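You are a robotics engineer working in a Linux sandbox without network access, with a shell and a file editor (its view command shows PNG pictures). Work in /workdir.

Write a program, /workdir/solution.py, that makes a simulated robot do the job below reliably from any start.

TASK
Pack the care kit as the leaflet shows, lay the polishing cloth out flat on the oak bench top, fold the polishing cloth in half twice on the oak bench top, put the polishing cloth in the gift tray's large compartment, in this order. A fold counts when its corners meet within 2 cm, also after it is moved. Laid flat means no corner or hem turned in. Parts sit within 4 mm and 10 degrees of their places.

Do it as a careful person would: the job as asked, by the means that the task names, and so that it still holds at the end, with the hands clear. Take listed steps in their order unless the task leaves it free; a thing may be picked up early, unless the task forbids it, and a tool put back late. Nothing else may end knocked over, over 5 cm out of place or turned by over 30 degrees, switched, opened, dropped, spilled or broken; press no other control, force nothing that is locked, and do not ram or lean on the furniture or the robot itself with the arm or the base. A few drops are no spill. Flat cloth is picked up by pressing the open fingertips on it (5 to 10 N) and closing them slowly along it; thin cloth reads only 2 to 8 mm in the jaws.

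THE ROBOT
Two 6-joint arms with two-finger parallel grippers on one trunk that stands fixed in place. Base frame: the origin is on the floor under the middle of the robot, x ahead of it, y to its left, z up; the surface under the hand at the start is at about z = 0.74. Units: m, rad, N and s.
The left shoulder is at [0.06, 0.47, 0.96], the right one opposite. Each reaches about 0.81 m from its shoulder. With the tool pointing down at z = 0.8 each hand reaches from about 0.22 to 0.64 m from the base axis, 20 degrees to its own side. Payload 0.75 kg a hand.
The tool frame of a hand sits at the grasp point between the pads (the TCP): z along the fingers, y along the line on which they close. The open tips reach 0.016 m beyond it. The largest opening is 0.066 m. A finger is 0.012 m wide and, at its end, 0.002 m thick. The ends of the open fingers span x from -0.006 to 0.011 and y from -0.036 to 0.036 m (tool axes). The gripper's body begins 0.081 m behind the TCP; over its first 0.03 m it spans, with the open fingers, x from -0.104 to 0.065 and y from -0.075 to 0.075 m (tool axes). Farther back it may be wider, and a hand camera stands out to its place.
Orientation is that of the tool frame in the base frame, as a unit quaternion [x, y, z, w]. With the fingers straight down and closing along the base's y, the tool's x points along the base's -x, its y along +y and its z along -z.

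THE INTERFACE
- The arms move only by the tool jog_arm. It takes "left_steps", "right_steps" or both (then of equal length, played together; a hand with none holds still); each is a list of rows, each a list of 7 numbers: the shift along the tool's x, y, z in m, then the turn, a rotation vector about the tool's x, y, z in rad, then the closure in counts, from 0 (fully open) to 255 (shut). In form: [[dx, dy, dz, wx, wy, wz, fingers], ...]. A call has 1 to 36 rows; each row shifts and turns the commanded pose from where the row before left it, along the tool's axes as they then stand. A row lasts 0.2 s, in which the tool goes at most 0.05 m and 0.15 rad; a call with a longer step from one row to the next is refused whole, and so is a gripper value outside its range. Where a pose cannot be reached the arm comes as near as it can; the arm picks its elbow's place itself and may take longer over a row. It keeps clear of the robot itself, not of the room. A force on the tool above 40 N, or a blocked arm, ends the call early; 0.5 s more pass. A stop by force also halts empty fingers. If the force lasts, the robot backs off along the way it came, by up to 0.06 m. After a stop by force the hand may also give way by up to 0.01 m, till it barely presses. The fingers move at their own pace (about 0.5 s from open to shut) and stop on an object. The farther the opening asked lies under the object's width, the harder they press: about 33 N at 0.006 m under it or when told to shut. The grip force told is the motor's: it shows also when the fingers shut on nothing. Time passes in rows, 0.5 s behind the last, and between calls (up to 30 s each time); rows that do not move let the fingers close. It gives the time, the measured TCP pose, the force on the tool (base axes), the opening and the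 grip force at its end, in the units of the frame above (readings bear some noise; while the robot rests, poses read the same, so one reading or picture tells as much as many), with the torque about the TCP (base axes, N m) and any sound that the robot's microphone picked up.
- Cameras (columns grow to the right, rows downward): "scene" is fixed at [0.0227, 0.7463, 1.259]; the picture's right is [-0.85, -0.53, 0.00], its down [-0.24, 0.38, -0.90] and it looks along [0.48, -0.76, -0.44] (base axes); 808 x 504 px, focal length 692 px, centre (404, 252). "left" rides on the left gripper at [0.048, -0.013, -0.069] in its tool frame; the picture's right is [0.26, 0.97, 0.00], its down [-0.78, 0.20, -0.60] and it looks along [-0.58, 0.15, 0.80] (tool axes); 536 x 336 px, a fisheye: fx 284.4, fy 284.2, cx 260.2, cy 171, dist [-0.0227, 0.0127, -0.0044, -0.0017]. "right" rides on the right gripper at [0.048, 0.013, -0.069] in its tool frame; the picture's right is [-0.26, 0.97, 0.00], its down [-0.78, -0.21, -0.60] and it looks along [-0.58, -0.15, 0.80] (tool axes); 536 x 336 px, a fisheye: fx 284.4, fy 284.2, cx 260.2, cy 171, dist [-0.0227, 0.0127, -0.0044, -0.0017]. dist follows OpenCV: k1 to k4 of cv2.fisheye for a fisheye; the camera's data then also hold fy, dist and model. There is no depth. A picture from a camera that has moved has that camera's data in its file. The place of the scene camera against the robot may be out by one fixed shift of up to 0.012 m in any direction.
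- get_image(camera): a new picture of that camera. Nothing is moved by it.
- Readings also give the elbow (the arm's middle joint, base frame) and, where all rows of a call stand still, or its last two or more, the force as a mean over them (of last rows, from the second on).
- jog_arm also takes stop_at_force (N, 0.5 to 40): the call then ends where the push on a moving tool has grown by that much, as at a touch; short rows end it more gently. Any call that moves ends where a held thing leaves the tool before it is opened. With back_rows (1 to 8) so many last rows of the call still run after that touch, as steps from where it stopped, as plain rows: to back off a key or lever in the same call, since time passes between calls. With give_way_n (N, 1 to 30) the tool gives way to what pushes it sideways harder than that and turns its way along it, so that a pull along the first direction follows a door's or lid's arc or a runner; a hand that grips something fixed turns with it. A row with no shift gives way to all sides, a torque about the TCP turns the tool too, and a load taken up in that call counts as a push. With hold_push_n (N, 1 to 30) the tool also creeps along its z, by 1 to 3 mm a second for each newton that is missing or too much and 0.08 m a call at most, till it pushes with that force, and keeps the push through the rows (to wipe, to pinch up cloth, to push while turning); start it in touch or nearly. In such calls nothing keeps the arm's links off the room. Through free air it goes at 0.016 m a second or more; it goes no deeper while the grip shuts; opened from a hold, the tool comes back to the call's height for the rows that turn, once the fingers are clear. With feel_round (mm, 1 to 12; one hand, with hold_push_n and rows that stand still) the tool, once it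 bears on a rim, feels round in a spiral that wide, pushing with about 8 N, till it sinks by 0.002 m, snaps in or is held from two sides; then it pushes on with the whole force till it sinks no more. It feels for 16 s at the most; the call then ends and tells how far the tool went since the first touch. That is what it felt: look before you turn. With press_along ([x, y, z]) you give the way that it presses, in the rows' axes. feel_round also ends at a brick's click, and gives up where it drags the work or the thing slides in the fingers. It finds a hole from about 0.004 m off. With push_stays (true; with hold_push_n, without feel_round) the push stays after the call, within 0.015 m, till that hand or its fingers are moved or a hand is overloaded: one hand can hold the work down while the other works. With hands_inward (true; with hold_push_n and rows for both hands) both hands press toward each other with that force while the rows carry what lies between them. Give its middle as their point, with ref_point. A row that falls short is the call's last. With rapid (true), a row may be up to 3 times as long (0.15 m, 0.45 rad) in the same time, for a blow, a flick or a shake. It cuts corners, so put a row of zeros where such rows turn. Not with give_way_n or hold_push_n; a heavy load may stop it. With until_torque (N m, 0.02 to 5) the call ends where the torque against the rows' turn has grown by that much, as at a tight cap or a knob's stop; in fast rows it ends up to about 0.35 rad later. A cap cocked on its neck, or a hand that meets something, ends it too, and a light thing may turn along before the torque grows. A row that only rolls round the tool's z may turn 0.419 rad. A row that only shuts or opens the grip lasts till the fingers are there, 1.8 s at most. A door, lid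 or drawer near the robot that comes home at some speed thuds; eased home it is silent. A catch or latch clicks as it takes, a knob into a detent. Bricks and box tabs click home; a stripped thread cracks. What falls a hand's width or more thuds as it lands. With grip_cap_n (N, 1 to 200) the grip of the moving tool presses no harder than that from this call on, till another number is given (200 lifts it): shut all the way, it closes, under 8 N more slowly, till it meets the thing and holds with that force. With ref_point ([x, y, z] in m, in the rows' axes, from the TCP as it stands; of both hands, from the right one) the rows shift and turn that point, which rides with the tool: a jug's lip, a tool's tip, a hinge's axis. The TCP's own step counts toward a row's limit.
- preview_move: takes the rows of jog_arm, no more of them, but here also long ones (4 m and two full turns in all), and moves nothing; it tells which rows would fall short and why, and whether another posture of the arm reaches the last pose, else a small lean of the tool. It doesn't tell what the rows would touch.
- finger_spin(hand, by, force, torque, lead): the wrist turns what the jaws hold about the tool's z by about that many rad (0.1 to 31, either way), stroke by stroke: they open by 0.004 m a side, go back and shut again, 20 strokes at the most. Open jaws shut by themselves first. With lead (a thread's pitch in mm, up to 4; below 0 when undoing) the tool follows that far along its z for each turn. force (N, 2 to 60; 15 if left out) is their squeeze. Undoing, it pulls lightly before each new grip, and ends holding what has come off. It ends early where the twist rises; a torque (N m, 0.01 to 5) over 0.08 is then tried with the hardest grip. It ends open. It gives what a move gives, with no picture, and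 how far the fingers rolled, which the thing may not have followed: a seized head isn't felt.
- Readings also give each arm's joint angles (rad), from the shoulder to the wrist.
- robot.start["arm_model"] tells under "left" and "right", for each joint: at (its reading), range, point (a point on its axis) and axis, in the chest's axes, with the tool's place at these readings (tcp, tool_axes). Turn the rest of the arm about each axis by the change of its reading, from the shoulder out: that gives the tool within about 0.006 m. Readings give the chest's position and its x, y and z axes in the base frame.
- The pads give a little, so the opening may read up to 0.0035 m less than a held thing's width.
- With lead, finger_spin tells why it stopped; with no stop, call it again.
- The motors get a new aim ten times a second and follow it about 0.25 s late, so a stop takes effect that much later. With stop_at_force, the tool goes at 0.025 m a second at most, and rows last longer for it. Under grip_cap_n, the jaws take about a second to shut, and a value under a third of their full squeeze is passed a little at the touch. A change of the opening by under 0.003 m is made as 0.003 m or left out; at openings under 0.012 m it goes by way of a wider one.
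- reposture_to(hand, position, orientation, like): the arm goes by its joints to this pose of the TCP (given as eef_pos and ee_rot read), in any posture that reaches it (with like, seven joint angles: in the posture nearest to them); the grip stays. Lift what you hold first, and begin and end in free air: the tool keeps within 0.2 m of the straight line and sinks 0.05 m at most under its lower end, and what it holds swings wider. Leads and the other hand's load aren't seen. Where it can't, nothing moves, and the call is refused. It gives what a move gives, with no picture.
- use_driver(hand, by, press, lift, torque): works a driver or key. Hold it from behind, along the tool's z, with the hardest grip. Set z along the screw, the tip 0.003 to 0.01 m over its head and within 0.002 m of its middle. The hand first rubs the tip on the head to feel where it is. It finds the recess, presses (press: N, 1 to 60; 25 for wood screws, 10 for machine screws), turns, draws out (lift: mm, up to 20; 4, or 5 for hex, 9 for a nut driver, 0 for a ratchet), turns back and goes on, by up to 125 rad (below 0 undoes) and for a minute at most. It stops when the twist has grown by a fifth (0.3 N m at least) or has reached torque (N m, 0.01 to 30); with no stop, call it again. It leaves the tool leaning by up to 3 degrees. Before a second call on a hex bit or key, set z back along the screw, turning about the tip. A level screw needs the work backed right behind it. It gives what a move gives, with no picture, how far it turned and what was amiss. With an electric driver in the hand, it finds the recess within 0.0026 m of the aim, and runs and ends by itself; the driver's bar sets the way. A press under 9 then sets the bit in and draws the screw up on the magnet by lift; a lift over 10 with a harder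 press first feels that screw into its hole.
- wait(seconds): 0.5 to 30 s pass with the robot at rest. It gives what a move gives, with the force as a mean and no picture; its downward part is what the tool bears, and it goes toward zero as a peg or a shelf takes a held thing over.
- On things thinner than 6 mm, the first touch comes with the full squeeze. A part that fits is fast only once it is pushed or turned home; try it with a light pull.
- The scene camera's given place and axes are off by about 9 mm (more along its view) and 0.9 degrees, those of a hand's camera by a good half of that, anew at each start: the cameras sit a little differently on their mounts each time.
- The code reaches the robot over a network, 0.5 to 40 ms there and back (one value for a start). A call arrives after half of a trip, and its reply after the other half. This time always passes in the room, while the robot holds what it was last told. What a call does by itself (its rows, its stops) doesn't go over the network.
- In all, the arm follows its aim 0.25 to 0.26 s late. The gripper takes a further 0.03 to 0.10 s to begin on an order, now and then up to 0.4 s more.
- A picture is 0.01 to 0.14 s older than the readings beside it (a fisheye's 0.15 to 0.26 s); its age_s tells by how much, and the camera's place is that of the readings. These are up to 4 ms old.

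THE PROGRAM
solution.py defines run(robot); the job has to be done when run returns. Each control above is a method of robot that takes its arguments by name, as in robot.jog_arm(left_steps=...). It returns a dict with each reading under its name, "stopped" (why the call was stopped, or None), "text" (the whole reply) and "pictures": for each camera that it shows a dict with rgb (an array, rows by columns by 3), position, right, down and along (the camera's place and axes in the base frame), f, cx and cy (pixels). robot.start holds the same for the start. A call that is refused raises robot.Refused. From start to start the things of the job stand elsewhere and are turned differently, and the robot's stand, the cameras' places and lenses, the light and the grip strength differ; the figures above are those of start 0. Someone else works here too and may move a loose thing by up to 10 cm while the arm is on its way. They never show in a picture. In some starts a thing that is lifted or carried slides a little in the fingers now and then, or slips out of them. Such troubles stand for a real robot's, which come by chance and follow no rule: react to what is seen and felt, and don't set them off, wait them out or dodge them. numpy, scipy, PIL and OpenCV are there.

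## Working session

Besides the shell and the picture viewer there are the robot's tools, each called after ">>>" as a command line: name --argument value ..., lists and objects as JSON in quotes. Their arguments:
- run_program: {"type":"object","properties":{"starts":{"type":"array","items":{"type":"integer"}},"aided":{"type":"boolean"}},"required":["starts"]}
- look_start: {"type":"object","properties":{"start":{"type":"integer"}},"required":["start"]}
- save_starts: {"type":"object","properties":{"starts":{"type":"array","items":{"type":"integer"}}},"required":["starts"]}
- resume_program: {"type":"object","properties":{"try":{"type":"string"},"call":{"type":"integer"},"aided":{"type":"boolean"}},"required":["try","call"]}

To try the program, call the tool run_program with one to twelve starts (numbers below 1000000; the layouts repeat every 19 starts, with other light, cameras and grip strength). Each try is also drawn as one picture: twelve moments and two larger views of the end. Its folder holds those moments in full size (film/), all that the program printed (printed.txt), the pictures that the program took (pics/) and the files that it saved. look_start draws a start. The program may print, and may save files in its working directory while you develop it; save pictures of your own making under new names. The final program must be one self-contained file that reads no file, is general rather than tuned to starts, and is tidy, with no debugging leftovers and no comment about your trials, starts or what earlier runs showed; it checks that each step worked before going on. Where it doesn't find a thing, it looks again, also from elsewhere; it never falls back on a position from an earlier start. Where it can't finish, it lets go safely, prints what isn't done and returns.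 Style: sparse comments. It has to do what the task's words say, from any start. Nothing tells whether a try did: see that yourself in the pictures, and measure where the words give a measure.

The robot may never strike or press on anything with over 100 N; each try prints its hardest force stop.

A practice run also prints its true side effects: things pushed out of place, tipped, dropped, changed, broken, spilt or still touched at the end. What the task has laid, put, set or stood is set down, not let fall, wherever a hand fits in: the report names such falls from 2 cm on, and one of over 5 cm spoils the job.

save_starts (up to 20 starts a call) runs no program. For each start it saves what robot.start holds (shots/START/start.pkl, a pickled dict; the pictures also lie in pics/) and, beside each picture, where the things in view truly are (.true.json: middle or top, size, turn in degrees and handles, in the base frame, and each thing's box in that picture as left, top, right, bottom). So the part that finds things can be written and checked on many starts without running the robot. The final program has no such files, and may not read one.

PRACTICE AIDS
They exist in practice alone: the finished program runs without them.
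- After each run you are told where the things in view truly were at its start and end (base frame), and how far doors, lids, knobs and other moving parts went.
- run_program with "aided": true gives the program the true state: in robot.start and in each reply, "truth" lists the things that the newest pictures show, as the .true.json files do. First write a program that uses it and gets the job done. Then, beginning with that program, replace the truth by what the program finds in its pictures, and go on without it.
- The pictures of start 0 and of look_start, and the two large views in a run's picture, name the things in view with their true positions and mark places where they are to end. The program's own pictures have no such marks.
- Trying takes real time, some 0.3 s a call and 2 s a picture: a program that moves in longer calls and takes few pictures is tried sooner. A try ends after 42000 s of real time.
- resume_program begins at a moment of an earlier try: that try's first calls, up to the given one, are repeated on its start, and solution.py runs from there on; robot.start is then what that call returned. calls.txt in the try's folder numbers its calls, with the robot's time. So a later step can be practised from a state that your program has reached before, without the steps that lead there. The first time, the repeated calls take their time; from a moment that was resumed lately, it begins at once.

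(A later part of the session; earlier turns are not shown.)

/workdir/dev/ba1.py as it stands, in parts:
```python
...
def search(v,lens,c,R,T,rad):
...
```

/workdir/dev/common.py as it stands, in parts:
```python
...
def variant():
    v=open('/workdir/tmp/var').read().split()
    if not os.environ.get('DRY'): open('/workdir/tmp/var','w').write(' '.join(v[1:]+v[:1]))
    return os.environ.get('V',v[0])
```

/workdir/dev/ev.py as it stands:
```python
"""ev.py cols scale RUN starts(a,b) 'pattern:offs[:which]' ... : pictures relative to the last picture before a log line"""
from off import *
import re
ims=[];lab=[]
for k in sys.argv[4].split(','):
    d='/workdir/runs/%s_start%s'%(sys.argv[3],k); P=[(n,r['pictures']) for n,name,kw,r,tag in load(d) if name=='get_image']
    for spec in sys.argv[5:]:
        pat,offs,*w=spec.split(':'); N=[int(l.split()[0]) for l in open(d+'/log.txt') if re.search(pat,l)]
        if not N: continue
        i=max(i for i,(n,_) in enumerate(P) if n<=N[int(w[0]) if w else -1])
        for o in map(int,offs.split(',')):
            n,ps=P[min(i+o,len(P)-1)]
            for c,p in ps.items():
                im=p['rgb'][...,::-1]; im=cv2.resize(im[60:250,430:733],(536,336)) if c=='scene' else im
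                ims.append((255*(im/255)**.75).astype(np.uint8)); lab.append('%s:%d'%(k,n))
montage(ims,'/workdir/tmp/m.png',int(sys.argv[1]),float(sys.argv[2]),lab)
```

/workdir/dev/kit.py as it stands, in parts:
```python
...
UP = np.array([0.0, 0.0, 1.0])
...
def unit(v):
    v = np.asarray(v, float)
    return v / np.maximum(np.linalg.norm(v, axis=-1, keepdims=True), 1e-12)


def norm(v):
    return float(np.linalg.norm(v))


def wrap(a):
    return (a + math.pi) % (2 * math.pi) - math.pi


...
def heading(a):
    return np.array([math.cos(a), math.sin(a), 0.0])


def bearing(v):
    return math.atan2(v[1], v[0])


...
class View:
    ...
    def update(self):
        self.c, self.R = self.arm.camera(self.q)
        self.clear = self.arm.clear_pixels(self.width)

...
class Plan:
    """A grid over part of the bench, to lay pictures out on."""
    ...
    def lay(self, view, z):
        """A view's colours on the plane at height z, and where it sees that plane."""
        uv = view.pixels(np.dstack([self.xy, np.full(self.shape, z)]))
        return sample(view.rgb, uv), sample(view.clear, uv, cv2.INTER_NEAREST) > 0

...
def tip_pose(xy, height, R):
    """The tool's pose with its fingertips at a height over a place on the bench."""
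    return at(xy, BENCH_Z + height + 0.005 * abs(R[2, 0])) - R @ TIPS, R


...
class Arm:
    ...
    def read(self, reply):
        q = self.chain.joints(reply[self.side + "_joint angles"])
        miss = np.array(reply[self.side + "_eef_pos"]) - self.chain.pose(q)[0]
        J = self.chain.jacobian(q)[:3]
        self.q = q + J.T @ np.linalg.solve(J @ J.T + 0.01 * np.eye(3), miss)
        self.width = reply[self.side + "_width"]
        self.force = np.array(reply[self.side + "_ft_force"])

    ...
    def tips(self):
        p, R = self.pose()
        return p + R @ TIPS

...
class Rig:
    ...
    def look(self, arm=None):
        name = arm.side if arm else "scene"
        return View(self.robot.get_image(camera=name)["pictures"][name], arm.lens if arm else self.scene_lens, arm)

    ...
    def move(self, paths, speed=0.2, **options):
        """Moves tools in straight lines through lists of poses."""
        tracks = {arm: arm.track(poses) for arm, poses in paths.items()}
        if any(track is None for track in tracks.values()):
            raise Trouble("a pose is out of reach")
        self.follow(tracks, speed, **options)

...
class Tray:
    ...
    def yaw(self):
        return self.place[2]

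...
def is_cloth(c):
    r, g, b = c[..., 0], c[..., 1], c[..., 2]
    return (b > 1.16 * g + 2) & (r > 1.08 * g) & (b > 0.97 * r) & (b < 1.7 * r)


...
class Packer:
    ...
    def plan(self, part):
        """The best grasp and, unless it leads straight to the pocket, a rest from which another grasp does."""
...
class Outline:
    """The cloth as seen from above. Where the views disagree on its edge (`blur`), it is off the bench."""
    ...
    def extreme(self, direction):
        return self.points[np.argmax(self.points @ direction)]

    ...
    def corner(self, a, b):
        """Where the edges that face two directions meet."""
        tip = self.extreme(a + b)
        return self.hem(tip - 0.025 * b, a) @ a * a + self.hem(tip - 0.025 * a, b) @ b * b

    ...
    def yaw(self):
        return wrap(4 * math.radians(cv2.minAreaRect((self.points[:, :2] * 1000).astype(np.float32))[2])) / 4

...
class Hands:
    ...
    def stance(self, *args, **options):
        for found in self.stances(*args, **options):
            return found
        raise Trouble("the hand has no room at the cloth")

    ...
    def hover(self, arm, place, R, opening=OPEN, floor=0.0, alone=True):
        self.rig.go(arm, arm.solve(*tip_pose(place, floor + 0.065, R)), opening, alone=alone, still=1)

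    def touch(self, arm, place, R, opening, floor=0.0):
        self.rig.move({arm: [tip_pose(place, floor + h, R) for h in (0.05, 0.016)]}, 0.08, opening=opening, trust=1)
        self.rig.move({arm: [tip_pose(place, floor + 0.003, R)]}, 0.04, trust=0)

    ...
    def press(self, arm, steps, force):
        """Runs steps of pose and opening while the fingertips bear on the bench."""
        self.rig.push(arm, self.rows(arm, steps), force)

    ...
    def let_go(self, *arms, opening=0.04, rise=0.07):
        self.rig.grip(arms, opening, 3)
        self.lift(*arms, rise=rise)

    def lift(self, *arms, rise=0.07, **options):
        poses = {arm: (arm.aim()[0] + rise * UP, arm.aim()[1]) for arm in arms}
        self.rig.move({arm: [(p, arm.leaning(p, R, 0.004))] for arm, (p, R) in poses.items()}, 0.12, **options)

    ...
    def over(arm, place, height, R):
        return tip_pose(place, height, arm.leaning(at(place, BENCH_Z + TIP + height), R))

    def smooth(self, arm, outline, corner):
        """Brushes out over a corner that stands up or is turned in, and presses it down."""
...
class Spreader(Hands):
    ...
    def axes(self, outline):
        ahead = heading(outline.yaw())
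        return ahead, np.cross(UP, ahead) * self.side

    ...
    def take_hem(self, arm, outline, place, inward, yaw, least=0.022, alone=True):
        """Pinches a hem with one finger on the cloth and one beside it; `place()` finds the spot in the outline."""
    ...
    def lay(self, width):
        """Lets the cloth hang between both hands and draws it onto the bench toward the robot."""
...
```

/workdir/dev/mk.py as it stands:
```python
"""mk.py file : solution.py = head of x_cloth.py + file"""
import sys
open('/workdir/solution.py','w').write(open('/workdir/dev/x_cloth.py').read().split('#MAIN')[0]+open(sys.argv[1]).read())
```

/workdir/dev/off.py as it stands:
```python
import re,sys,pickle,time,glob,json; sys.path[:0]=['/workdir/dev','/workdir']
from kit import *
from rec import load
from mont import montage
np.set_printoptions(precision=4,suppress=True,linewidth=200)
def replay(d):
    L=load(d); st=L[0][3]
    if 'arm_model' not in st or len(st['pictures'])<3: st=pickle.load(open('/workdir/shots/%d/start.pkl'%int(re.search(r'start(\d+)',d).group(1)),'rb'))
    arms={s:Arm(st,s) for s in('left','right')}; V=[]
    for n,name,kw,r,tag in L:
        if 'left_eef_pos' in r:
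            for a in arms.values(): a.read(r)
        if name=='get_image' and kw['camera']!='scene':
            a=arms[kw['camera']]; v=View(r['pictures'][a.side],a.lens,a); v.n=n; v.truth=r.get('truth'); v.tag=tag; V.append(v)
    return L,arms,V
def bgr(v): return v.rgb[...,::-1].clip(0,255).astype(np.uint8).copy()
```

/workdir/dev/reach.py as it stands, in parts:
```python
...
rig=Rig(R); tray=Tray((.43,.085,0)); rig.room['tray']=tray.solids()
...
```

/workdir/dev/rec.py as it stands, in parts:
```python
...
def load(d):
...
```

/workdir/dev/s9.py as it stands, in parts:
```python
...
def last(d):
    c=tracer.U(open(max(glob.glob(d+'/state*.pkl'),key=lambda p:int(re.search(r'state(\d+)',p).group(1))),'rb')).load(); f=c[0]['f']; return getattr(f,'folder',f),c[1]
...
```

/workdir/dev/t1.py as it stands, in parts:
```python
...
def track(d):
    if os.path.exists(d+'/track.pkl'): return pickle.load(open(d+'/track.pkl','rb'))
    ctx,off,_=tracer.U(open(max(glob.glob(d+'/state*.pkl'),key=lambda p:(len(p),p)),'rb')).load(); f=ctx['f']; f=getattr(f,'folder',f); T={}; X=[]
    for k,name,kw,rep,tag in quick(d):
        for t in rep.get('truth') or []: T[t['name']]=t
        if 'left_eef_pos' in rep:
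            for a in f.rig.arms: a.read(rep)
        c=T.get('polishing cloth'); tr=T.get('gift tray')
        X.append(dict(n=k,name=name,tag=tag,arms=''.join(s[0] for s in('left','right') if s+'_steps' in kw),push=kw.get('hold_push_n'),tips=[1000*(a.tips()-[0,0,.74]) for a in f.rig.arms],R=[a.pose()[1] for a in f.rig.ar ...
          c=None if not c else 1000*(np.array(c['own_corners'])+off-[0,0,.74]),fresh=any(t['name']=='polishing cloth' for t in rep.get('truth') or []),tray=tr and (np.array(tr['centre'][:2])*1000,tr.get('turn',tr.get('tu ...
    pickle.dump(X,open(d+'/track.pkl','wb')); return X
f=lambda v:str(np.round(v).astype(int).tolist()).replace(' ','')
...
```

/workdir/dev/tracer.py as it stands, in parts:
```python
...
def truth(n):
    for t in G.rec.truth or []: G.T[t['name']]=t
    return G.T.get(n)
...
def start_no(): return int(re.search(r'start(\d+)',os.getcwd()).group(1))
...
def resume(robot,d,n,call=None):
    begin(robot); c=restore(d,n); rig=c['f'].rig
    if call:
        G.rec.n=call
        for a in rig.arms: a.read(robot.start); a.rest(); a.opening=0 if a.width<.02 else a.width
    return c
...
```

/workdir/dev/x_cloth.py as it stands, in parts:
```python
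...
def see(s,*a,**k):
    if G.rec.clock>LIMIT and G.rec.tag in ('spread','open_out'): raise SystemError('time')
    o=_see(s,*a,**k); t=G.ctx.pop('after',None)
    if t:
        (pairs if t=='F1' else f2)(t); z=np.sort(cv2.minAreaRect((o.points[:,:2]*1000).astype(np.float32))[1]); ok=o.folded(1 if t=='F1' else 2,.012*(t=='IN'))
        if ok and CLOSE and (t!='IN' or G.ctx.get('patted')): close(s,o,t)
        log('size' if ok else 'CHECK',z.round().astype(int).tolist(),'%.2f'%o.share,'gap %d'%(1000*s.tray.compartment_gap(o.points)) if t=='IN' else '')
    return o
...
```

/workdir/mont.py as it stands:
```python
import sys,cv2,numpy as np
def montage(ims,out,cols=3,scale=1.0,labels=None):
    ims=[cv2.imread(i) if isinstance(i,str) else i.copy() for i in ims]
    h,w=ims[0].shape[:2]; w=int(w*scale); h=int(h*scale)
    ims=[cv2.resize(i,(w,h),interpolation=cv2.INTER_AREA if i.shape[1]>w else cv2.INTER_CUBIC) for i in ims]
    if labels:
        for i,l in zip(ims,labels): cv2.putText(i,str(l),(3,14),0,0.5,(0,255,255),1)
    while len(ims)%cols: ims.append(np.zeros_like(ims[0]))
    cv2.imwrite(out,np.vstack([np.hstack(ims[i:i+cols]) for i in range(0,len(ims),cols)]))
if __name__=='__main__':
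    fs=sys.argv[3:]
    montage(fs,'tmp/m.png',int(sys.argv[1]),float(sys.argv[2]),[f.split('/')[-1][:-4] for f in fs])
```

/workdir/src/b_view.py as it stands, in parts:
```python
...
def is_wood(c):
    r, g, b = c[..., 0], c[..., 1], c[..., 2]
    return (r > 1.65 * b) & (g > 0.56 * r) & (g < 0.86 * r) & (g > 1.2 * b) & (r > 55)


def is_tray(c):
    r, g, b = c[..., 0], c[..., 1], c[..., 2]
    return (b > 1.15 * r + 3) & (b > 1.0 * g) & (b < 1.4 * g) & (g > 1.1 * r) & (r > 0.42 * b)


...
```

View /workdir/tmp/m.png

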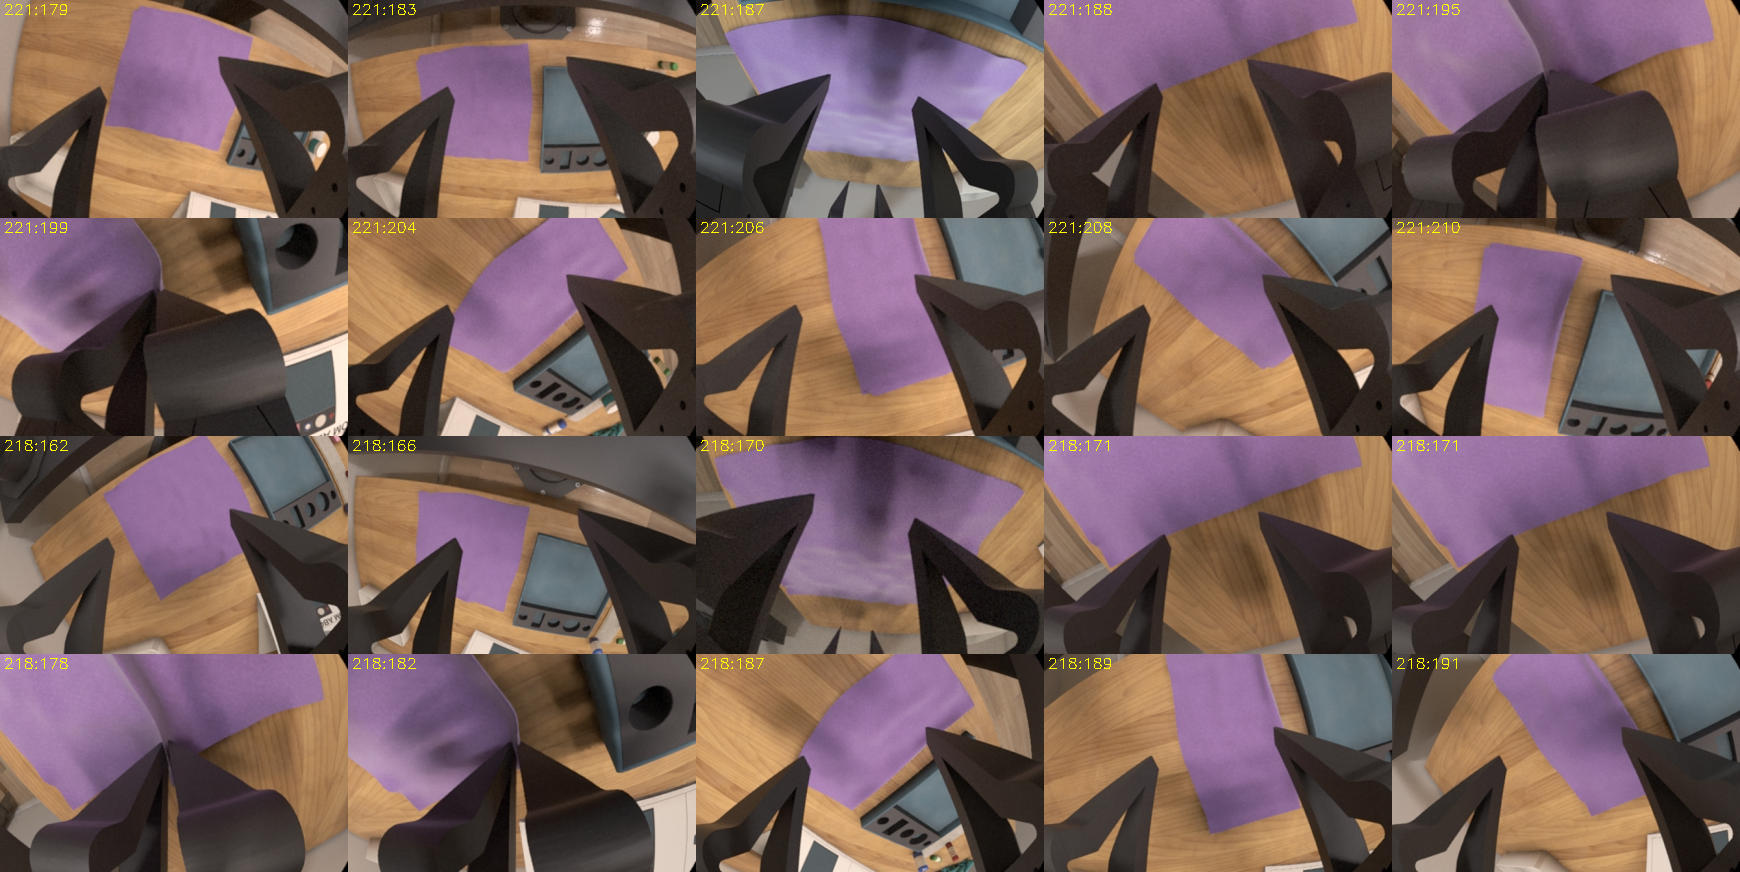

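```bash
cd /workdir/dev; grep -c "def taut" ../src/m_folds.py; cat > n21.py <<'EOF'
"""true shortfall of each corner after lay / smooth / at the end of spread"""
import re,glob,sys,numpy as np
def short(c):
    c=np.array(c,float); return [int(round(277*2-np.linalg.norm((c[i]-c[i-1])[:2])-np.linalg.norm((c[i]-c[(i+1)%4])[:2]))) for i in range(4)]
N=0
for d in sorted(glob.glob('/workdir/runs/*_start*')):
    r=int(d.split('/')[-1][:3])
    if r not in (141,150,158,168,169,170,171,172,174,187) and r<200: continue
    try: T=open(d+'/log.txt').read().split('\n')
    except: continue
    row=[];bad=False
    for l in T:
        m=re.search(r' (lay|smooth|pluck|spread)@.*?(\[\[\S*\]\]) (\S+)',l)
        if m and float(m.group(3))>.9:
            c=eval(m.group(2)); s=short(c); i=int(np.argmax(s)); row.append('%s@%s c%d %d z%d'%(m.group(1),l.split()[0],i,s[i],c[i][2])); bad|=s[i]>20
    N+=bool(row)
    if bad: print(d.split('/')[-1],' | '.join(row))
print(N)
EOF
python3 n21.py
```

```text
1
141_start11 lay@102 c1 31 z1
141_start6 lay@104 c2 22 z14
150_start121 lay@341 c2 13 z2 | smooth@354 c2 7 z2 | spread@373 c1 6 z3 | smooth@406 c3 40 z4 | smooth@411 c3 40 z4 | smooth@422 c3 40 z4 | spread@461 c0 12 z1
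150_start122 lay@343 c2 13 z6 | smooth@356 c2 10 z5 | spread@377 c1 8 z2 | lay@626 c1 32 z22 | smooth@637 c1 25 z22 | spread@658 c1 25 z22
158_start139 lay@380 c3 33 z18 | smooth@393 c2 12 z1 | smooth@398 c3 12 z8 | smooth@403 c3 12 z8 | spread@422 c3 10 z8
174_start147 lay@326 c2 21 z15 | smooth@337 c2 18 z15 | spread@354 c2 13 z14
187_start212 lay@147 c2 23 z15 | smooth@160 c2 14 z10 | spread@181 c1 9 z4
187_start214 lay@147 c2 41 z4 | smooth@160 c2 43 z10 | smooth@266 c3 17 z10 | smooth@271 c3 15 z10
187_start221 lay@149 c3 34 z6 | smooth@162 c3 33 z5 | spread@183 c3 30 z5
72
```

```bash
cd /workdir/dev; for s in 221 214 218; do grep -E "take_hem@|take_pair@| release | lay@| see@" ../runs/187_start$s/log.txt | sed -n '/ see@9/,/ lay@/p' | head -7 | sed 's/, /,/g' | cut -c1-170; echo; done; python3 - <<'EOF'
import subprocess
EOF
python3 ev.py 5 0.65 187 221,214,218 'take_pair@:-1,0,1,2:0' ' lay@:0:0'
```

```text
  97  181    see@91  share 0.35 c[436,-208] short 129  w65.9/65.5 [[406,-197,1],[414,-97,2],[374,-319,1],[512,-293,1]] 0.36
 108  204     see@102  share 0.34 c[415,-132] short 111  w65.9/65.5 [[417,-119,1],[496,-67,2],[304,-82,1],[334,-230,1]] 0.37
 116  218     take_hem@108 left  w1.9/65.5 [[417,-119,1],[496,-66,2],[324,-78,1],[334,-230,1]] 0.35
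 133  242     take_hem@116 right  w1.9/2.5 [[416,-120,1],[499,-66,2],[322,-40,17],[355,-223,27]] 0.37
 144  267      see@137  share 0.85 c[364,-225] short 22  w13.9/65.5 [[492,-367,1],[486,-97,5],[224,-94,-29],[233,-349,-13]] 0.93
 149  278     lay@133   w13.9/12.4 [[608,-369,1],[608,-93,5],[330,-90,7],[343,-343,6]] 1.00

 104  207    see@98  share 0.30 c[434,-223] short 113  w65.9/65.9 [[460,-182,1],[401,-105,1],[393,-328,1],[497,-302,1]] 0.34
 115  232     see@109  share 0.33 c[419,-142] short 129  w65.9/65.9 [[461,-167,1],[525,-91,1],[308,-94,1],[338,-216,1]] 0.35
 123  247     take_hem@115 left  w2.6/65.9 [[460,-167,1],[525,-91,1],[330,-91,17],[341,-224,1]] 0.34
 131  261     take_hem@123 right  w2.6/1.9 [[460,-167,1],[525,-90,1],[333,-49,47],[366,-212,35]] 0.35
 142  288      see@135  share 0.70 c[349,-187] short 58  w14.1/65.9 [[444,-344,1],[450,-68,2],[278,-5,2],[232,-253,-62]] 0.76
 147  299     lay@131   w14.1/12.2 [[614,-324,1],[585,-50,2],[339,-45,4],[336,-312,5]] 0.95

 104  207    see@98  share 0.32 c[422,-208] short 112  w66.0/65.8 [[452,-176,1],[407,-90,1],[378,-319,1],[498,-294,1]] 0.35
 115  231     see@109  share 0.33 c[401,-139] short 117  w66.0/65.8 [[436,-170,1],[528,-134,1],[306,-77,1],[313,-202,1]] 0.35
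 123  246     take_hem@115 left  w1.8/65.8 [[436,-170,1],[528,-134,1],[324,-85,2],[312,-199,1]] 0.33
 131  261     take_hem@123 right  w1.8/2.1 [[434,-169,1],[527,-135,1],[326,-45,33],[337,-187,37]] 0.34
 142  288      see@135  share 0.95 c[359,-228] short 11  w13.8/65.4 [[513,-365,1],[503,-96,6],[224,-96,-3],[235,-366,12]] 0.99
 147  298     lay@131   w13.8/12.3 [[608,-365,1],[604,-92,6],[326,-89,2],[330,-357,12]] 0.99
```

View /workdir/tmp/m.png

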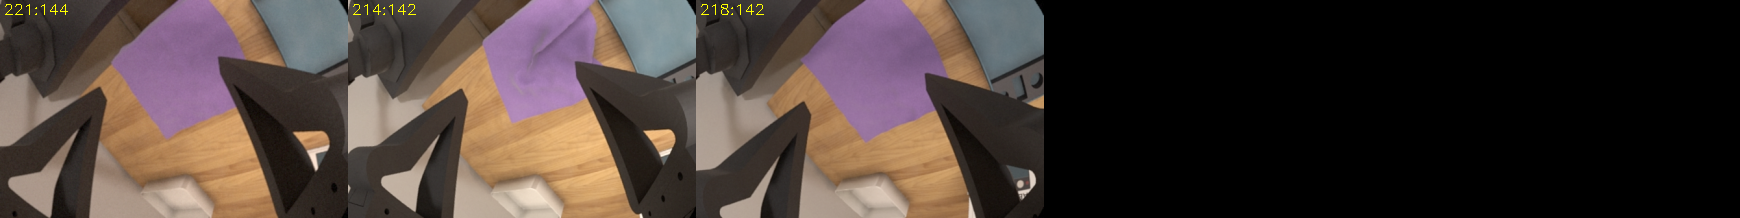

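```bash
cd /workdir/dev; cat > zc.py <<'EOF'
"""zc.py RUN_start corner calls.. : zoom on a true corner"""
from off import *
import t1
from s9 import last
ims=[];lab=[]
for spec in sys.argv[1:]:
    d,k,a,b=spec.split(':'); d='/workdir/runs/'+d.replace('_','_start'); f,off=last(d); L,arms,V=replay(d)
    for x in f.rig.arms: arms[x.side].errors=x.errors
    for v in V:
        t=[t for t in v.truth or [] if t['name']=='polishing cloth']
        if int(a)<=v.n<=int(b) and t:
            v.update(); c=np.array(t[0]['own_corners'][int(k)])+off; plan=Plan(c[:2]-.05,c[:2]+.05,.0004); col,seen=plan.lay(v,c[2])
            im=(255*(col.clip(0,255)/255)**.7)[...,::-1].astype(np.uint8).copy(); cv2.circle(im,(125,125),2,(0,255,0),-1); ims.append(im); lab.append(d[-3:]+':%d'%v.n)
montage(ims,'/workdir/tmp/m.png',6,1,lab)
EOF
python3 zc.py 187_221:3:104:157 187_214:2:148:156 187_218:3:123:131
```

```text
(no output)
```

View /workdir/tmp/m.png

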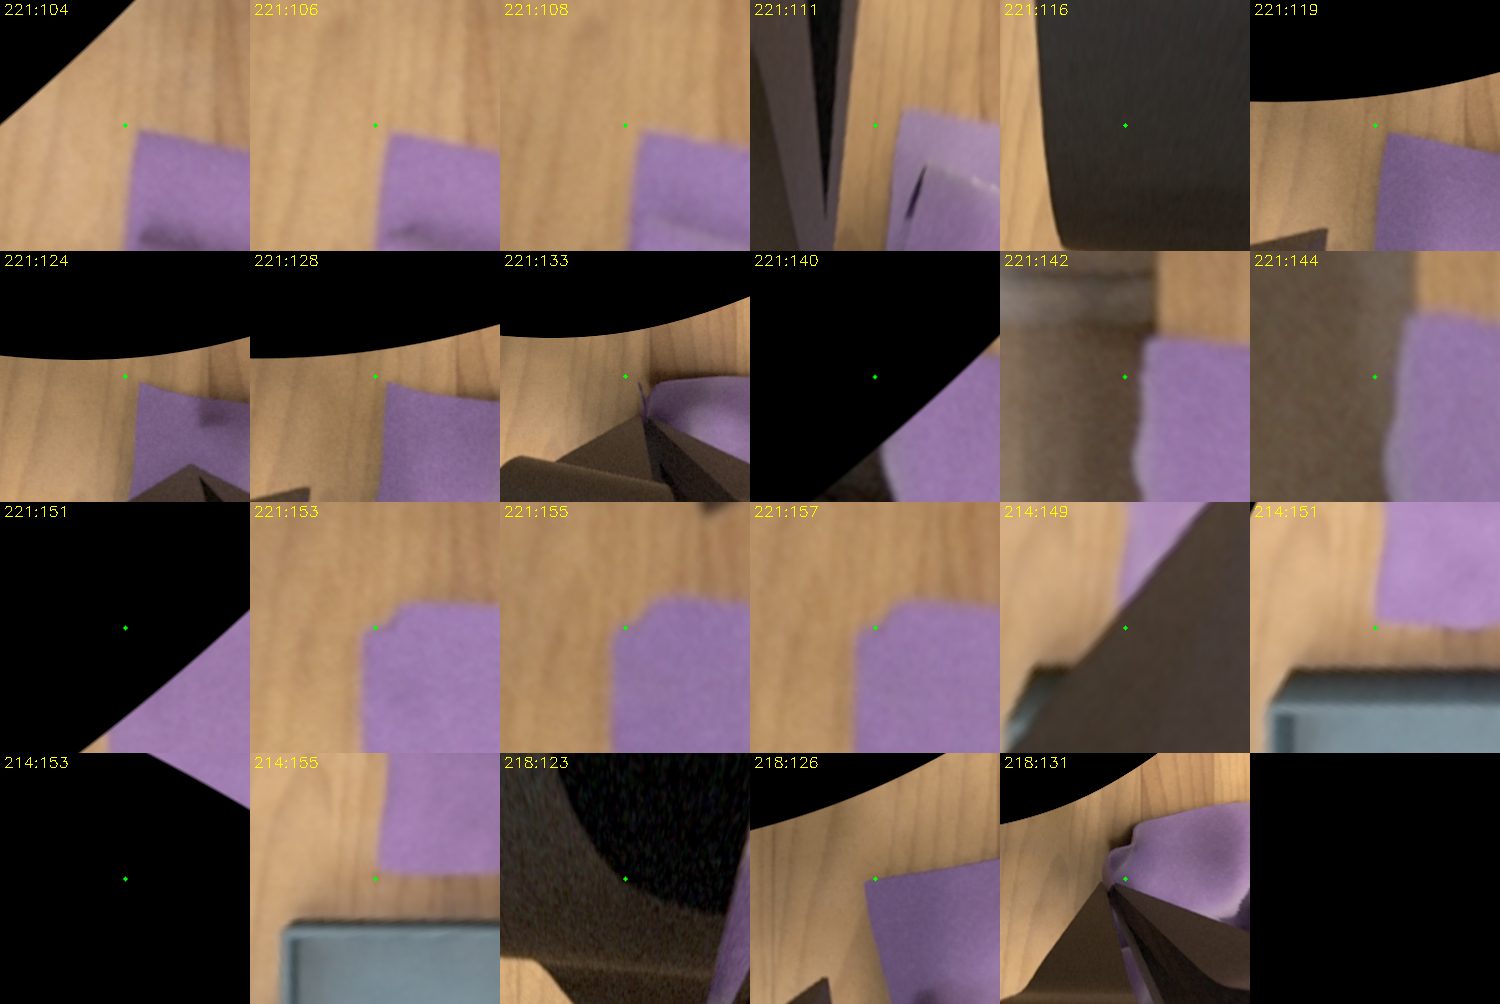

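```bash
cd /workdir/dev; cat x_t.py; grep -n "def resume" -A14 tracer.py; ls ../runs/187_start221 | tr '\n' ' '; python3 - <<'EOF'
from off import *
import t1
from s9 import last
for d,rngs in (('187_start221',[(149,157),(162,170),(175,183)]),):
    d='/workdir/runs/'+d; f,off=last(d); L,arms,V=replay(d)
    for x in f.rig.arms: arms[x.side].errors=x.errors
    for a,b in rngs:
        W=[v for v in V if a<v.n<=b]
        for v in W: v.update()
        o=Outline(W); A=heading(o.yaw()); O=-np.cross(UP,A)
        print([round(1000*(o.corner(p,q)-o.extreme(p+q))@unit(p+q),1) for p,q in ((A,O),(A,-O),(-A,-O),(-A,O))])
EOF
```

```text
def e(): c=C(); log('edges',[int(276-1000*norm(c[i]-c[(i+1)%4])) for i in range(4)])
@guarded
def run(robot):
    V=variant(); f=at_state(robot,V[0]); log('V',V); rig=f.rig
    for st in V[1:]:
        o=f.see(); exec(st,globals(),locals()); pic('right'); e()
def flick(s,o,inset=.05,h=.06,back=.03):
    arm=s.main; corner=max(o.square(),key=o.misses); ahead,out=s.axes(o); way=unit(corner-o.centre)
    s.take_hem(arm,o,lambda:corner+inset*out,-ahead,bearing(out))
    p,R=arm.tips(),arm.aim()[1]
    s.rig.move({arm:[s.over(arm,p,h,R)]},.1,still=3); pic('scene','right')
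    s.rig.move({arm:[s.over(arm,p-back*way,.012,R)]},.1); pic('scene','right')
    s.let_go(arm,opening=.025)
84:def resume(robot,d,n,call=None):
85-    begin(robot); c=restore(d,n); rig=c['f'].rig
86-    if call:
87-        G.rec.n=call
88-        for a in rig.arms: a.read(robot.start); a.rest(); a.opening=0 if a.width<.02 else a.width
89-    return c
90-def pic(*cs):
91-    for c in cs or ['scene']: G.rec.get_image(camera=c)
92-    log('pic',*[mm(a.tips()-[0,0,.74]) for a in G.ctx['f'].rig.arms],cloth())
93-def stepwise(rig,*cs):
94-    mv=rig.move
95-    def move(paths,*a,**k):
96-        for i in range(len(next(iter(paths.values())))):
97-            mv({x:p[i:i+1] for x,p in paths.items()},*a,**k); pic(*cs)
98-    rig.move=move
calls.txt film.png log.pkl log.txt printed.txt solution.py state102.pkl state137.pkl state149.pkl state162.pkl state175.pkl state201.pkl state215.pkl state247.pkl state268.pkl state282.pkl state292.pkl state44.pkl state73.pkl state91.pkl track.pkl [np.float64(-3.5), np.float64(0.7), np.float64(2.1), np.float64(10.6)]
[np.float64(-1.4), np.float64(0.7), np.float64(2.8), np.float64(9.2)]
[np.float64(-0.7), np.float64(0.7), np.float64(1.4), np.float64(9.2)]
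```

```bash
cd /workdir/dev; cat > x_t.py <<'EOF'
def e(f):
    f.rig.look(f.main); c=np.array(truth('polishing cloth')['own_corners'])+G.off-[0,0,.74]
    log('LEN edges',[int(277-1000*norm((c[i]-c[(i+1)%4])[:2])) for i in range(4)],mm(c[:,2]),mm(c[0]))
@guarded
def run(robot):
    V=variant(); f=resume(robot,'%s_start%d'%(V[0],start_no()),V[1])['f']; f=getattr(f,'folder',f); G.ctx['f']=f; rig=f.rig
    for st in V[2:]:
        o=f.see(); A,O=f.axes(o); exec(st,dict(globals(),**locals())); e(f)
def brush(s,o,a,b,h=.002):
    arm=s.main; corner=o.corner(a,b); way=unit(a+b); start,end=corner-.05*way,corner+.005*way
    R=s.stance(arm,[start,end],[bearing(way)+k*math.pi/2 for k in (1,3)],0.006,0.4)
    s.hover(arm,start,R,.006); s.rig.move({arm:[tip_pose(start,.018,R)]},.08,trust=1)
    s.rig.move({arm:[tip_pose(start+t*(end-start),z,R) for t,z in ((.1,.007),(.4,h),(1,h))]},.03,trust=0); pic('right'); s.lift(arm)
def splay(s,o,a,b,roll=.03,inset=.048):
    arm=s.main; corner=o.corner(a,b); way=unit(a+b); start=corner-inset*way
    R=rot(np.cross(-way,UP)*roll)@s.stance(arm,[start,corner],[bearing(way)+k*math.pi/2 for k in (1,-1)],0.06,0.2)
    s.hover(arm,start,R,.014); s.touch(arm,start+.007*way,R,.014); p=arm.aim()[0]
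    s.press(arm,[((p+way*(w-.014)/2,R),w) for w in [.014]*4+list(np.linspace(.014,.058,12))],3); pic('right'); s.lift(arm)
def pluck(s,o,a,b,inset=.049):
    arm=s.main; corner=o.corner(a,b)
    s.take_hem(arm,o,lambda:corner-inset*b,-a,wrap(2*bearing(a)+math.pi-.01)/2 if abs(a[1])>.7 else bearing(a*np.sign(a[0]))+s.side*math.pi/2)
    for pose in [s.over(arm,arm.tips(),h,arm.aim()[1]) for h in (.06,.012)]: s.rig.move({arm:[pose]},.1,still=2)
    s.let_go(arm,opening=.025); s.smooth(arm,o,corner)
EOF
cat > ../tmp/v <<'EOF'
[('187',149,'splay(f,o,-A,O)','brush(f,o,-A,O)','pluck(f,o,O,-A)','0')
]
EOF
echo 0 > ../tmp/n; python3 mk.py x_t.py
```

```text
(no output)
```

>>> resume_program --try "187_start221" --call 149 --aided true

```text
start 221: the program ran to its end; ended at 374 s after 59 calls; force stops 0; side effects: care basket was pushed out of place; picture: runs/200_start221/film.png
truly, at the start (base frame, m): silver dip jar middle [0.455, 0.251, 0.772], turned -118.0 degrees; gem wash bottle middle [0.636, 0.231, 0.755], turned -93.0 degrees; rouge stick middle [0.391, 0.206, 0.769], turned 108.0 degrees; polish stick middle [0.277, 0.283, 0.772], turned 47.0 degrees; buffing block middle [0.34, 0.315, 0.768], turned -17.0 degrees; polishing cloth middle [0.513, -0.402, 0.759], its own corners [[0.621, -0.333, 0.781], [0.442, -0.305, 0.745], [0.402, -0.459, 0.745], [0.583, -0.478, 0.747]], 41% lying open; oak bench top top [0.645, 0.085, 0.74], turned -90.0 degrees; gift tray's large compartment top [0.396, 0.085, 0.745], turned -90.0 degrees; gift tray middle [0.43, 0.085, 0.753], turned -90.0 degrees; care goods board middle [0.44, 0.265, 0.744], turned -90.0 degrees; small basket middle [0.51, -0.4, 0.77], turned -105.0 degrees
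truly, at the end (base frame, m): silver dip jar middle [0.455, 0.251, 0.772], turned -118.0 degrees; gem wash bottle middle [0.636, 0.231, 0.755], turned -93.0 degrees; rouge stick middle [0.391, 0.206, 0.769], turned 108.0 degrees; polish stick middle [0.277, 0.283, 0.772], turned 47.0 degrees; buffing block middle [0.34, 0.315, 0.768], turned -17.0 degrees; polishing cloth middle [0.411, -0.277, 0.742], its own corners [[0.543, -0.428, 0.741], [0.56, -0.154, 0.745], [0.281, -0.135, 0.747], [0.282, -0.393, 0.745]], 100% lying open; oak bench top top [0.645, 0.085, 0.74], turned -90.0 degrees; gift tray's large compartment top [0.396, 0.085, 0.745], turned -90.0 degrees; care goods board middle [0.44, 0.265, 0.744], turned -90.0 degrees; gift tray middle [0.43, 0.085, 0.753], turned -90.0 degrees; teal t-shirt middle [0.627, 0.63, 0.766], its own corners (two of the hem, then the upper outer ends) [[0.604, 0.685, 0.746], [0.651, 0.66, 0.742], [0.593, 0.621, 0.741], [0.773, 0.632, 0.747]], the middle of its top edge [0.665, 0.591, 0.742], 20% lying open
```

```bash
cd /workdir/dev; grep -h "LEN\|EXC\|pic" ../runs/200_*/log.txt | cut -c1-170
```

```text
 162  299  pic [326, 422, 274] [362, -334, 6] [[591,-386,1],[592,-112,5],[313,-105,6],[324,-365,7]] 1.00
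 164  301  LEN edges [3, -1, 17, 9] [1, 5, 6, 6] [584, -392, 1]
 176  322  pic [326, 422, 274] [309, -381, 4] [[561,-416,1],[565,-142,5],[286,-131,6],[293,-393,6]] 1.00
 178  323  LEN edges [2, -2, 17, 8] [1, 5, 6, 6] [561, -416, 1]
 201  361  LEN edges [2, -2, 18, 13] [1, 5, 7, 5] [543, -428, 1]
 208  374  LEN edges [2, -2, 18, 13] [1, 5, 7, 5] [543, -428, 1]
```

```bash
cd /workdir/dev; python3 - <<'EOF'
from off import *
d=glob.glob('/workdir/runs/200_*')[0]
ims=[];lab=[]
for n,name,kw,x,tag in load(d):
    if name=='get_image' and n in (162,164,176,178,188,189,190,191,192,193,194,201):
        for p in x['pictures'].values(): ims.append((255*(p['rgb'][...,::-1]/255)**.75).astype(np.uint8)); lab.append(str(n))
for n,name,kw,x,tag in load('/workdir/runs/187_start221'):
    if name=='get_image' and n in (133,195,199):
        for p in x['pictures'].values(): ims.append((255*(p['rgb'][...,::-1]/255)**.75).astype(np.uint8)); lab.append('o%d'%n)
montage(ims,'/workdir/tmp/m.png',3,1,lab)
EOF
```

```text
(no output)
```

View /workdir/tmp/m.png

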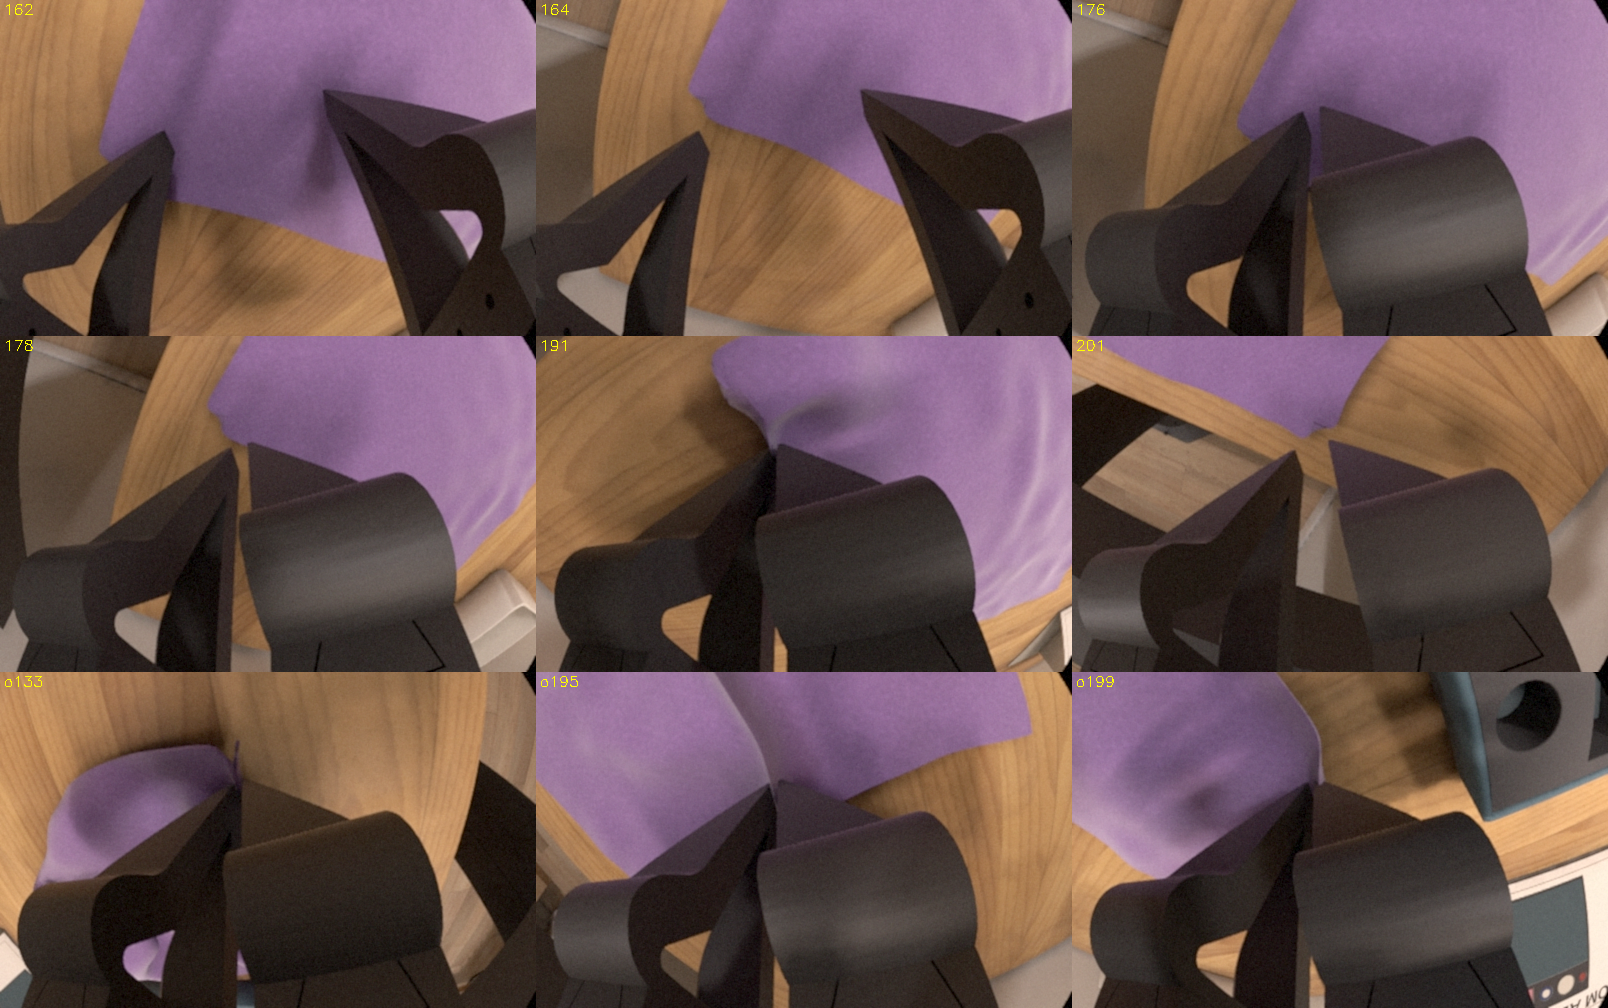

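```bash
cd /workdir/dev; for s in 213 214; do sed -n '/ lay@/,$p' ../runs/187_start$s/log.txt | grep -v " release \| drag@\| tow@\| open_out@" | sed 's/, /,/g; s/ w[0-9.]*\/[0-9.]* / /; s/  */ /g' | cut -c1-150; echo; done
```

```text
 140 280 lay@124 [[613,-347,1],[592,-75,3],[316,-92,3],[334,-354,4]] 0.98
 146 288 see@140 share 0.79 c[456,-226] short 82 [[613,-347,1],[592,-75,3],[316,-92,3],[334,-354,4]] 0.98
 159 318 see@151 share 0.93 c[412,-408] short 16 [[559,-548,1],[549,-277,3],[274,-282,11],[279,-548,4]] 0.98
 172 342 see@164 share 0.88 c[398,-198] short 51 [[545,-341,1],[548,-72,2],[271,-63,9],[267,-330,4]] 0.99
 174 347 take_hem@172 RAISED Trouble('the cloth has moved')
 174 347 pluck@172 RAISED Trouble('the cloth has moved')
 174 347 recover@174 [[545,-341,1],[548,-72,2],[271,-63,9],[267,-330,4]] 0.99
 180 359 see@174 share 0.82 c[394,-204] short 75 [[545,-341,1],[548,-72,2],[271,-63,9],[267,-330,4]] 0.99
 193 390 see@185 share 0.84 c[401,-425] short 57 [[553,-556,1],[545,-285,3],[269,-287,10],[272,-553,4]] 1.00
 204 412 see@198 share 0.82 c[399,-199] short 76 [[544,-341,1],[557,-73,3],[279,-53,8],[267,-320,4]] 0.98
 211 425 pinch left True 2.2 [-24,33,-7]
 211 425 take_hem@204 left [[539,-340,1],[550,-68,3],[278,-67,6],[259,-306,4]] 0.95
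 219 440 pinch right True 2.0 [4,-25,12]
 219 440 take_hem@211 right [[530,-343,1],[546,-67,3],[318,-59,9],[288,-302,36]] 0.89
 232 468 see@223 share 0.66 c[346,-184] short 75 [[466,-327,1],[465,-56,3],[247,-46,1],[228,-264,-47]] 0.76
 237 479 lay@219 [[622,-310,1],[574,-40,3],[357,-66,1],[343,-300,6]] 0.84
 243 488 see@237 share 0.71 c[470,-192] short 84 [[622,-310,1],[574,-40,3],[357,-66,1],[343,-300,6]] 0.84
 256 519 see@248 share 0.93 c[415,-397] short 15 [[558,-542,1],[558,-272,3],[285,-261,3],[278,-533,6]] 0.99
 269 543 see@261 share 0.87 c[396,-198] short 69 [[546,-339,1],[547,-70,3],[271,-59,4],[268,-331,6]] 1.00
 282 574 see@274 share 0.92 c[406,-420] short 15 [[551,-563,1],[546,-293,3],[272,-287,4],[272,-558,6]] 1.00
 287 586 spread@44 RAISED SystemError('time')
 287 586 finish@40 RAISED SystemError('time')
 287 586 EXC SystemError('time') [('run',96),('fold',2523),('fin',91),('finish',2489),('spread',2215),('see',7)]

 147 299 lay@131 [[614,-324,1],[585,-50,2],[339,-45,4],[336,-312,5]] 0.95
 155 310 see@147 share 0.90 c[471,-188] short 33 [[614,-324,1],[585,-50,2],[339,-45,4],[336,-312,5]] 0.95
 160 321 smooth@155 right [[682,-271,1],[633,1,2],[384,-26,10],[404,-286,5]] 0.93
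 166 330 see@160 share 0.89 c[528,-152] short 32 [[682,-271,1],[633,1,2],[384,-26,10],[404,-286,5]] 0.93
 172 348 pinch right True 2.2 [64,-63,-16]
 172 348 take_middle@166 [[669,-271,1],[635,-2,2],[383,-33,6],[430,-295,5]] 0.88
 177 363 trail@172 [[524,-288,1],[493,-182,1],[336,-154,4],[417,-226,15]] 0.46
 183 371 see@177 share 0.43 c[486,-196] short 114 [[524,-288,1],[493,-182,1],[336,-154,4],[417,-226,15]] 0.46
 188 382 turn@183 [[519,-167,1],[403,-130,1],[303,-246,5],[417,-232,10]] 0.48
 194 390 see@188 share 0.44 c[417,-151] short 111 [[519,-167,1],[403,-130,1],[303,-246,5],[417,-232,10]] 0.48
 202 404 pinch left True 2.6 [75,-5,-13]
 202 404 take_hem@194 left [[508,-160,1],[399,-122,1],[293,-235,5],[412,-229,5]] 0.45
 215 423 pinch right True 2.2 [-14,-2,-3]
 215 423 take_hem@202 right [[475,-155,1],[371,-90,1],[282,-128,4],[378,-187,17]] 0.38
 226 451 see@219 share 0.52 c[320,-216] short 136 [[470,-273,1],[313,-50,1],[248,-229,-130],[214,-333,3]] 0.59
 231 463 lay@215 [[573,-317,1],[510,-50,1],[248,-134,5],[315,-266,26]] 0.83
 239 474 see@231 share 0.78 c[420,-199] short 77 [[573,-317,1],[510,-50,1],[248,-134,5],[315,-266,26]] 0.83
 250 500 see@244 share 0.78 c[428,-430] short 65 [[529,-597,1],[569,-327,1],[296,-297,4],[299,-507,45]] 0.85
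 261 520 see@255 share 0.92 c[475,-240] short 17 [[623,-373,1],[609,-103,1],[333,-114,4],[358,-376,16]] 0.98
 266 531 smooth@261 right [[623,-373,1],[609,-103,1],[333,-114,4],[353,-380,10]] 0.98
 271 544 smooth@266 right [[623,-374,1],[612,-99,1],[334,-112,5],[353,-380,10]] 1.00
 279 556 see@271 share 0.94 c[477,-239] short 14 [[623,-374,1],[612,-99,1],[334,-112,5],[353,-380,10]] 1.00
 284 566 spread@44 RAISED SystemError('time')
 284 566 finish@40 RAISED SystemError('time')
 284 566 EXC SystemError('time') [('run',96),('fold',2523),('fin',91),('finish',2489),('spread',2215),('see',7)]
```

```bash
cd /workdir/dev; grep -n "def is_cloth" -B32 -A26 ../src/b_view.py; grep -n "class View" -A42 ../src/b_view.py; cat > n22.py <<'EOF'
"""n22.py RUN_start:a:b : pictures and class masks"""
from off import *
from s9 import last
ims=[];lab=[]
for spec in sys.argv[1:]:
    d,a,b=spec.split(':'); d='/workdir/runs/'+d.replace('_','_start'); f,off=last(d); L,arms,V=replay(d)
    for x in f.rig.arms: arms[x.side].errors=x.errors
    for v in V:
        if int(a)<v.n<=int(b):
            c=v.rgb; ims+= [bgr(v),(np.dstack([is_tray(c),is_wood(c),is_cloth(c)])*255).astype(np.uint8)]; lab+=[str(v.n),'']
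montage(ims,'/workdir/tmp/m.png',4,.8,lab)
EOF
python3 n22.py 187_213:140:146 187_213:174:180
```

```text
70:class View:
71-    """A picture with the best known pose of the camera that took it."""
72-
73-    def __init__(self, picture, lens, arm=None):
74-        self.lens, self.arm = lens, arm
75-        self.rgb = np.asarray(picture["rgb"], np.float32)
76-        if arm is None:
77-            self.c = np.array(picture["position"], float)
78-            self.R = np.column_stack([picture[k] for k in ("right", "down", "along")])
79-            self.rgb = self.rgb * self.gains(np.ones(3, np.float32))
80-            self.clear = np.ones(lens.shape, np.uint8)
81-        else:
82-            self.q, self.width = arm.q.copy(), arm.width
83-            arm.gains = self.gains(arm.gains)
84-            self.rgb = self.rgb * arm.gains
85-            self.update()
86-
87-    def gains(self, before):
88-        """Channel gains that give the bench its usual colour."""
89-        coarse = self.rgb[::4, ::4]
90-        wood = coarse[is_wood(coarse * before) & (coarse[..., 0] > 90)]
91-        if len(wood) < 400:
92-            return before
93-        level = np.percentile(wood[:, 0], 70)
94-        return (np.array([175, 125, 76]) / np.median(wood / wood[:, :1], 0) / level).astype(np.float32)
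95-
96-    def update(self):
97-        self.c, self.R = self.arm.camera(self.q)
98-        self.clear = self.arm.clear_pixels(self.width)
99-
100-    def pixels(self, points, pose=None):
101-        c, R = pose or (self.c, self.R)
102-        return self.lens.pixels((np.asarray(points) - c) @ R)
103-
104-    def rays(self, uv):
105-        return self.lens.rays(uv) @ self.R.T
106-
107-    def on_plane(self, uv, z):
108-        d = self.rays(uv)
109-        return self.c + d * ((z - self.c[2]) / np.minimum(d[..., 2:], -0.02))
110-
111-    def sees(self, points, screens=()):
112-        """Which points are in the picture, and hidden neither by the fingers nor by the given solids."""
```

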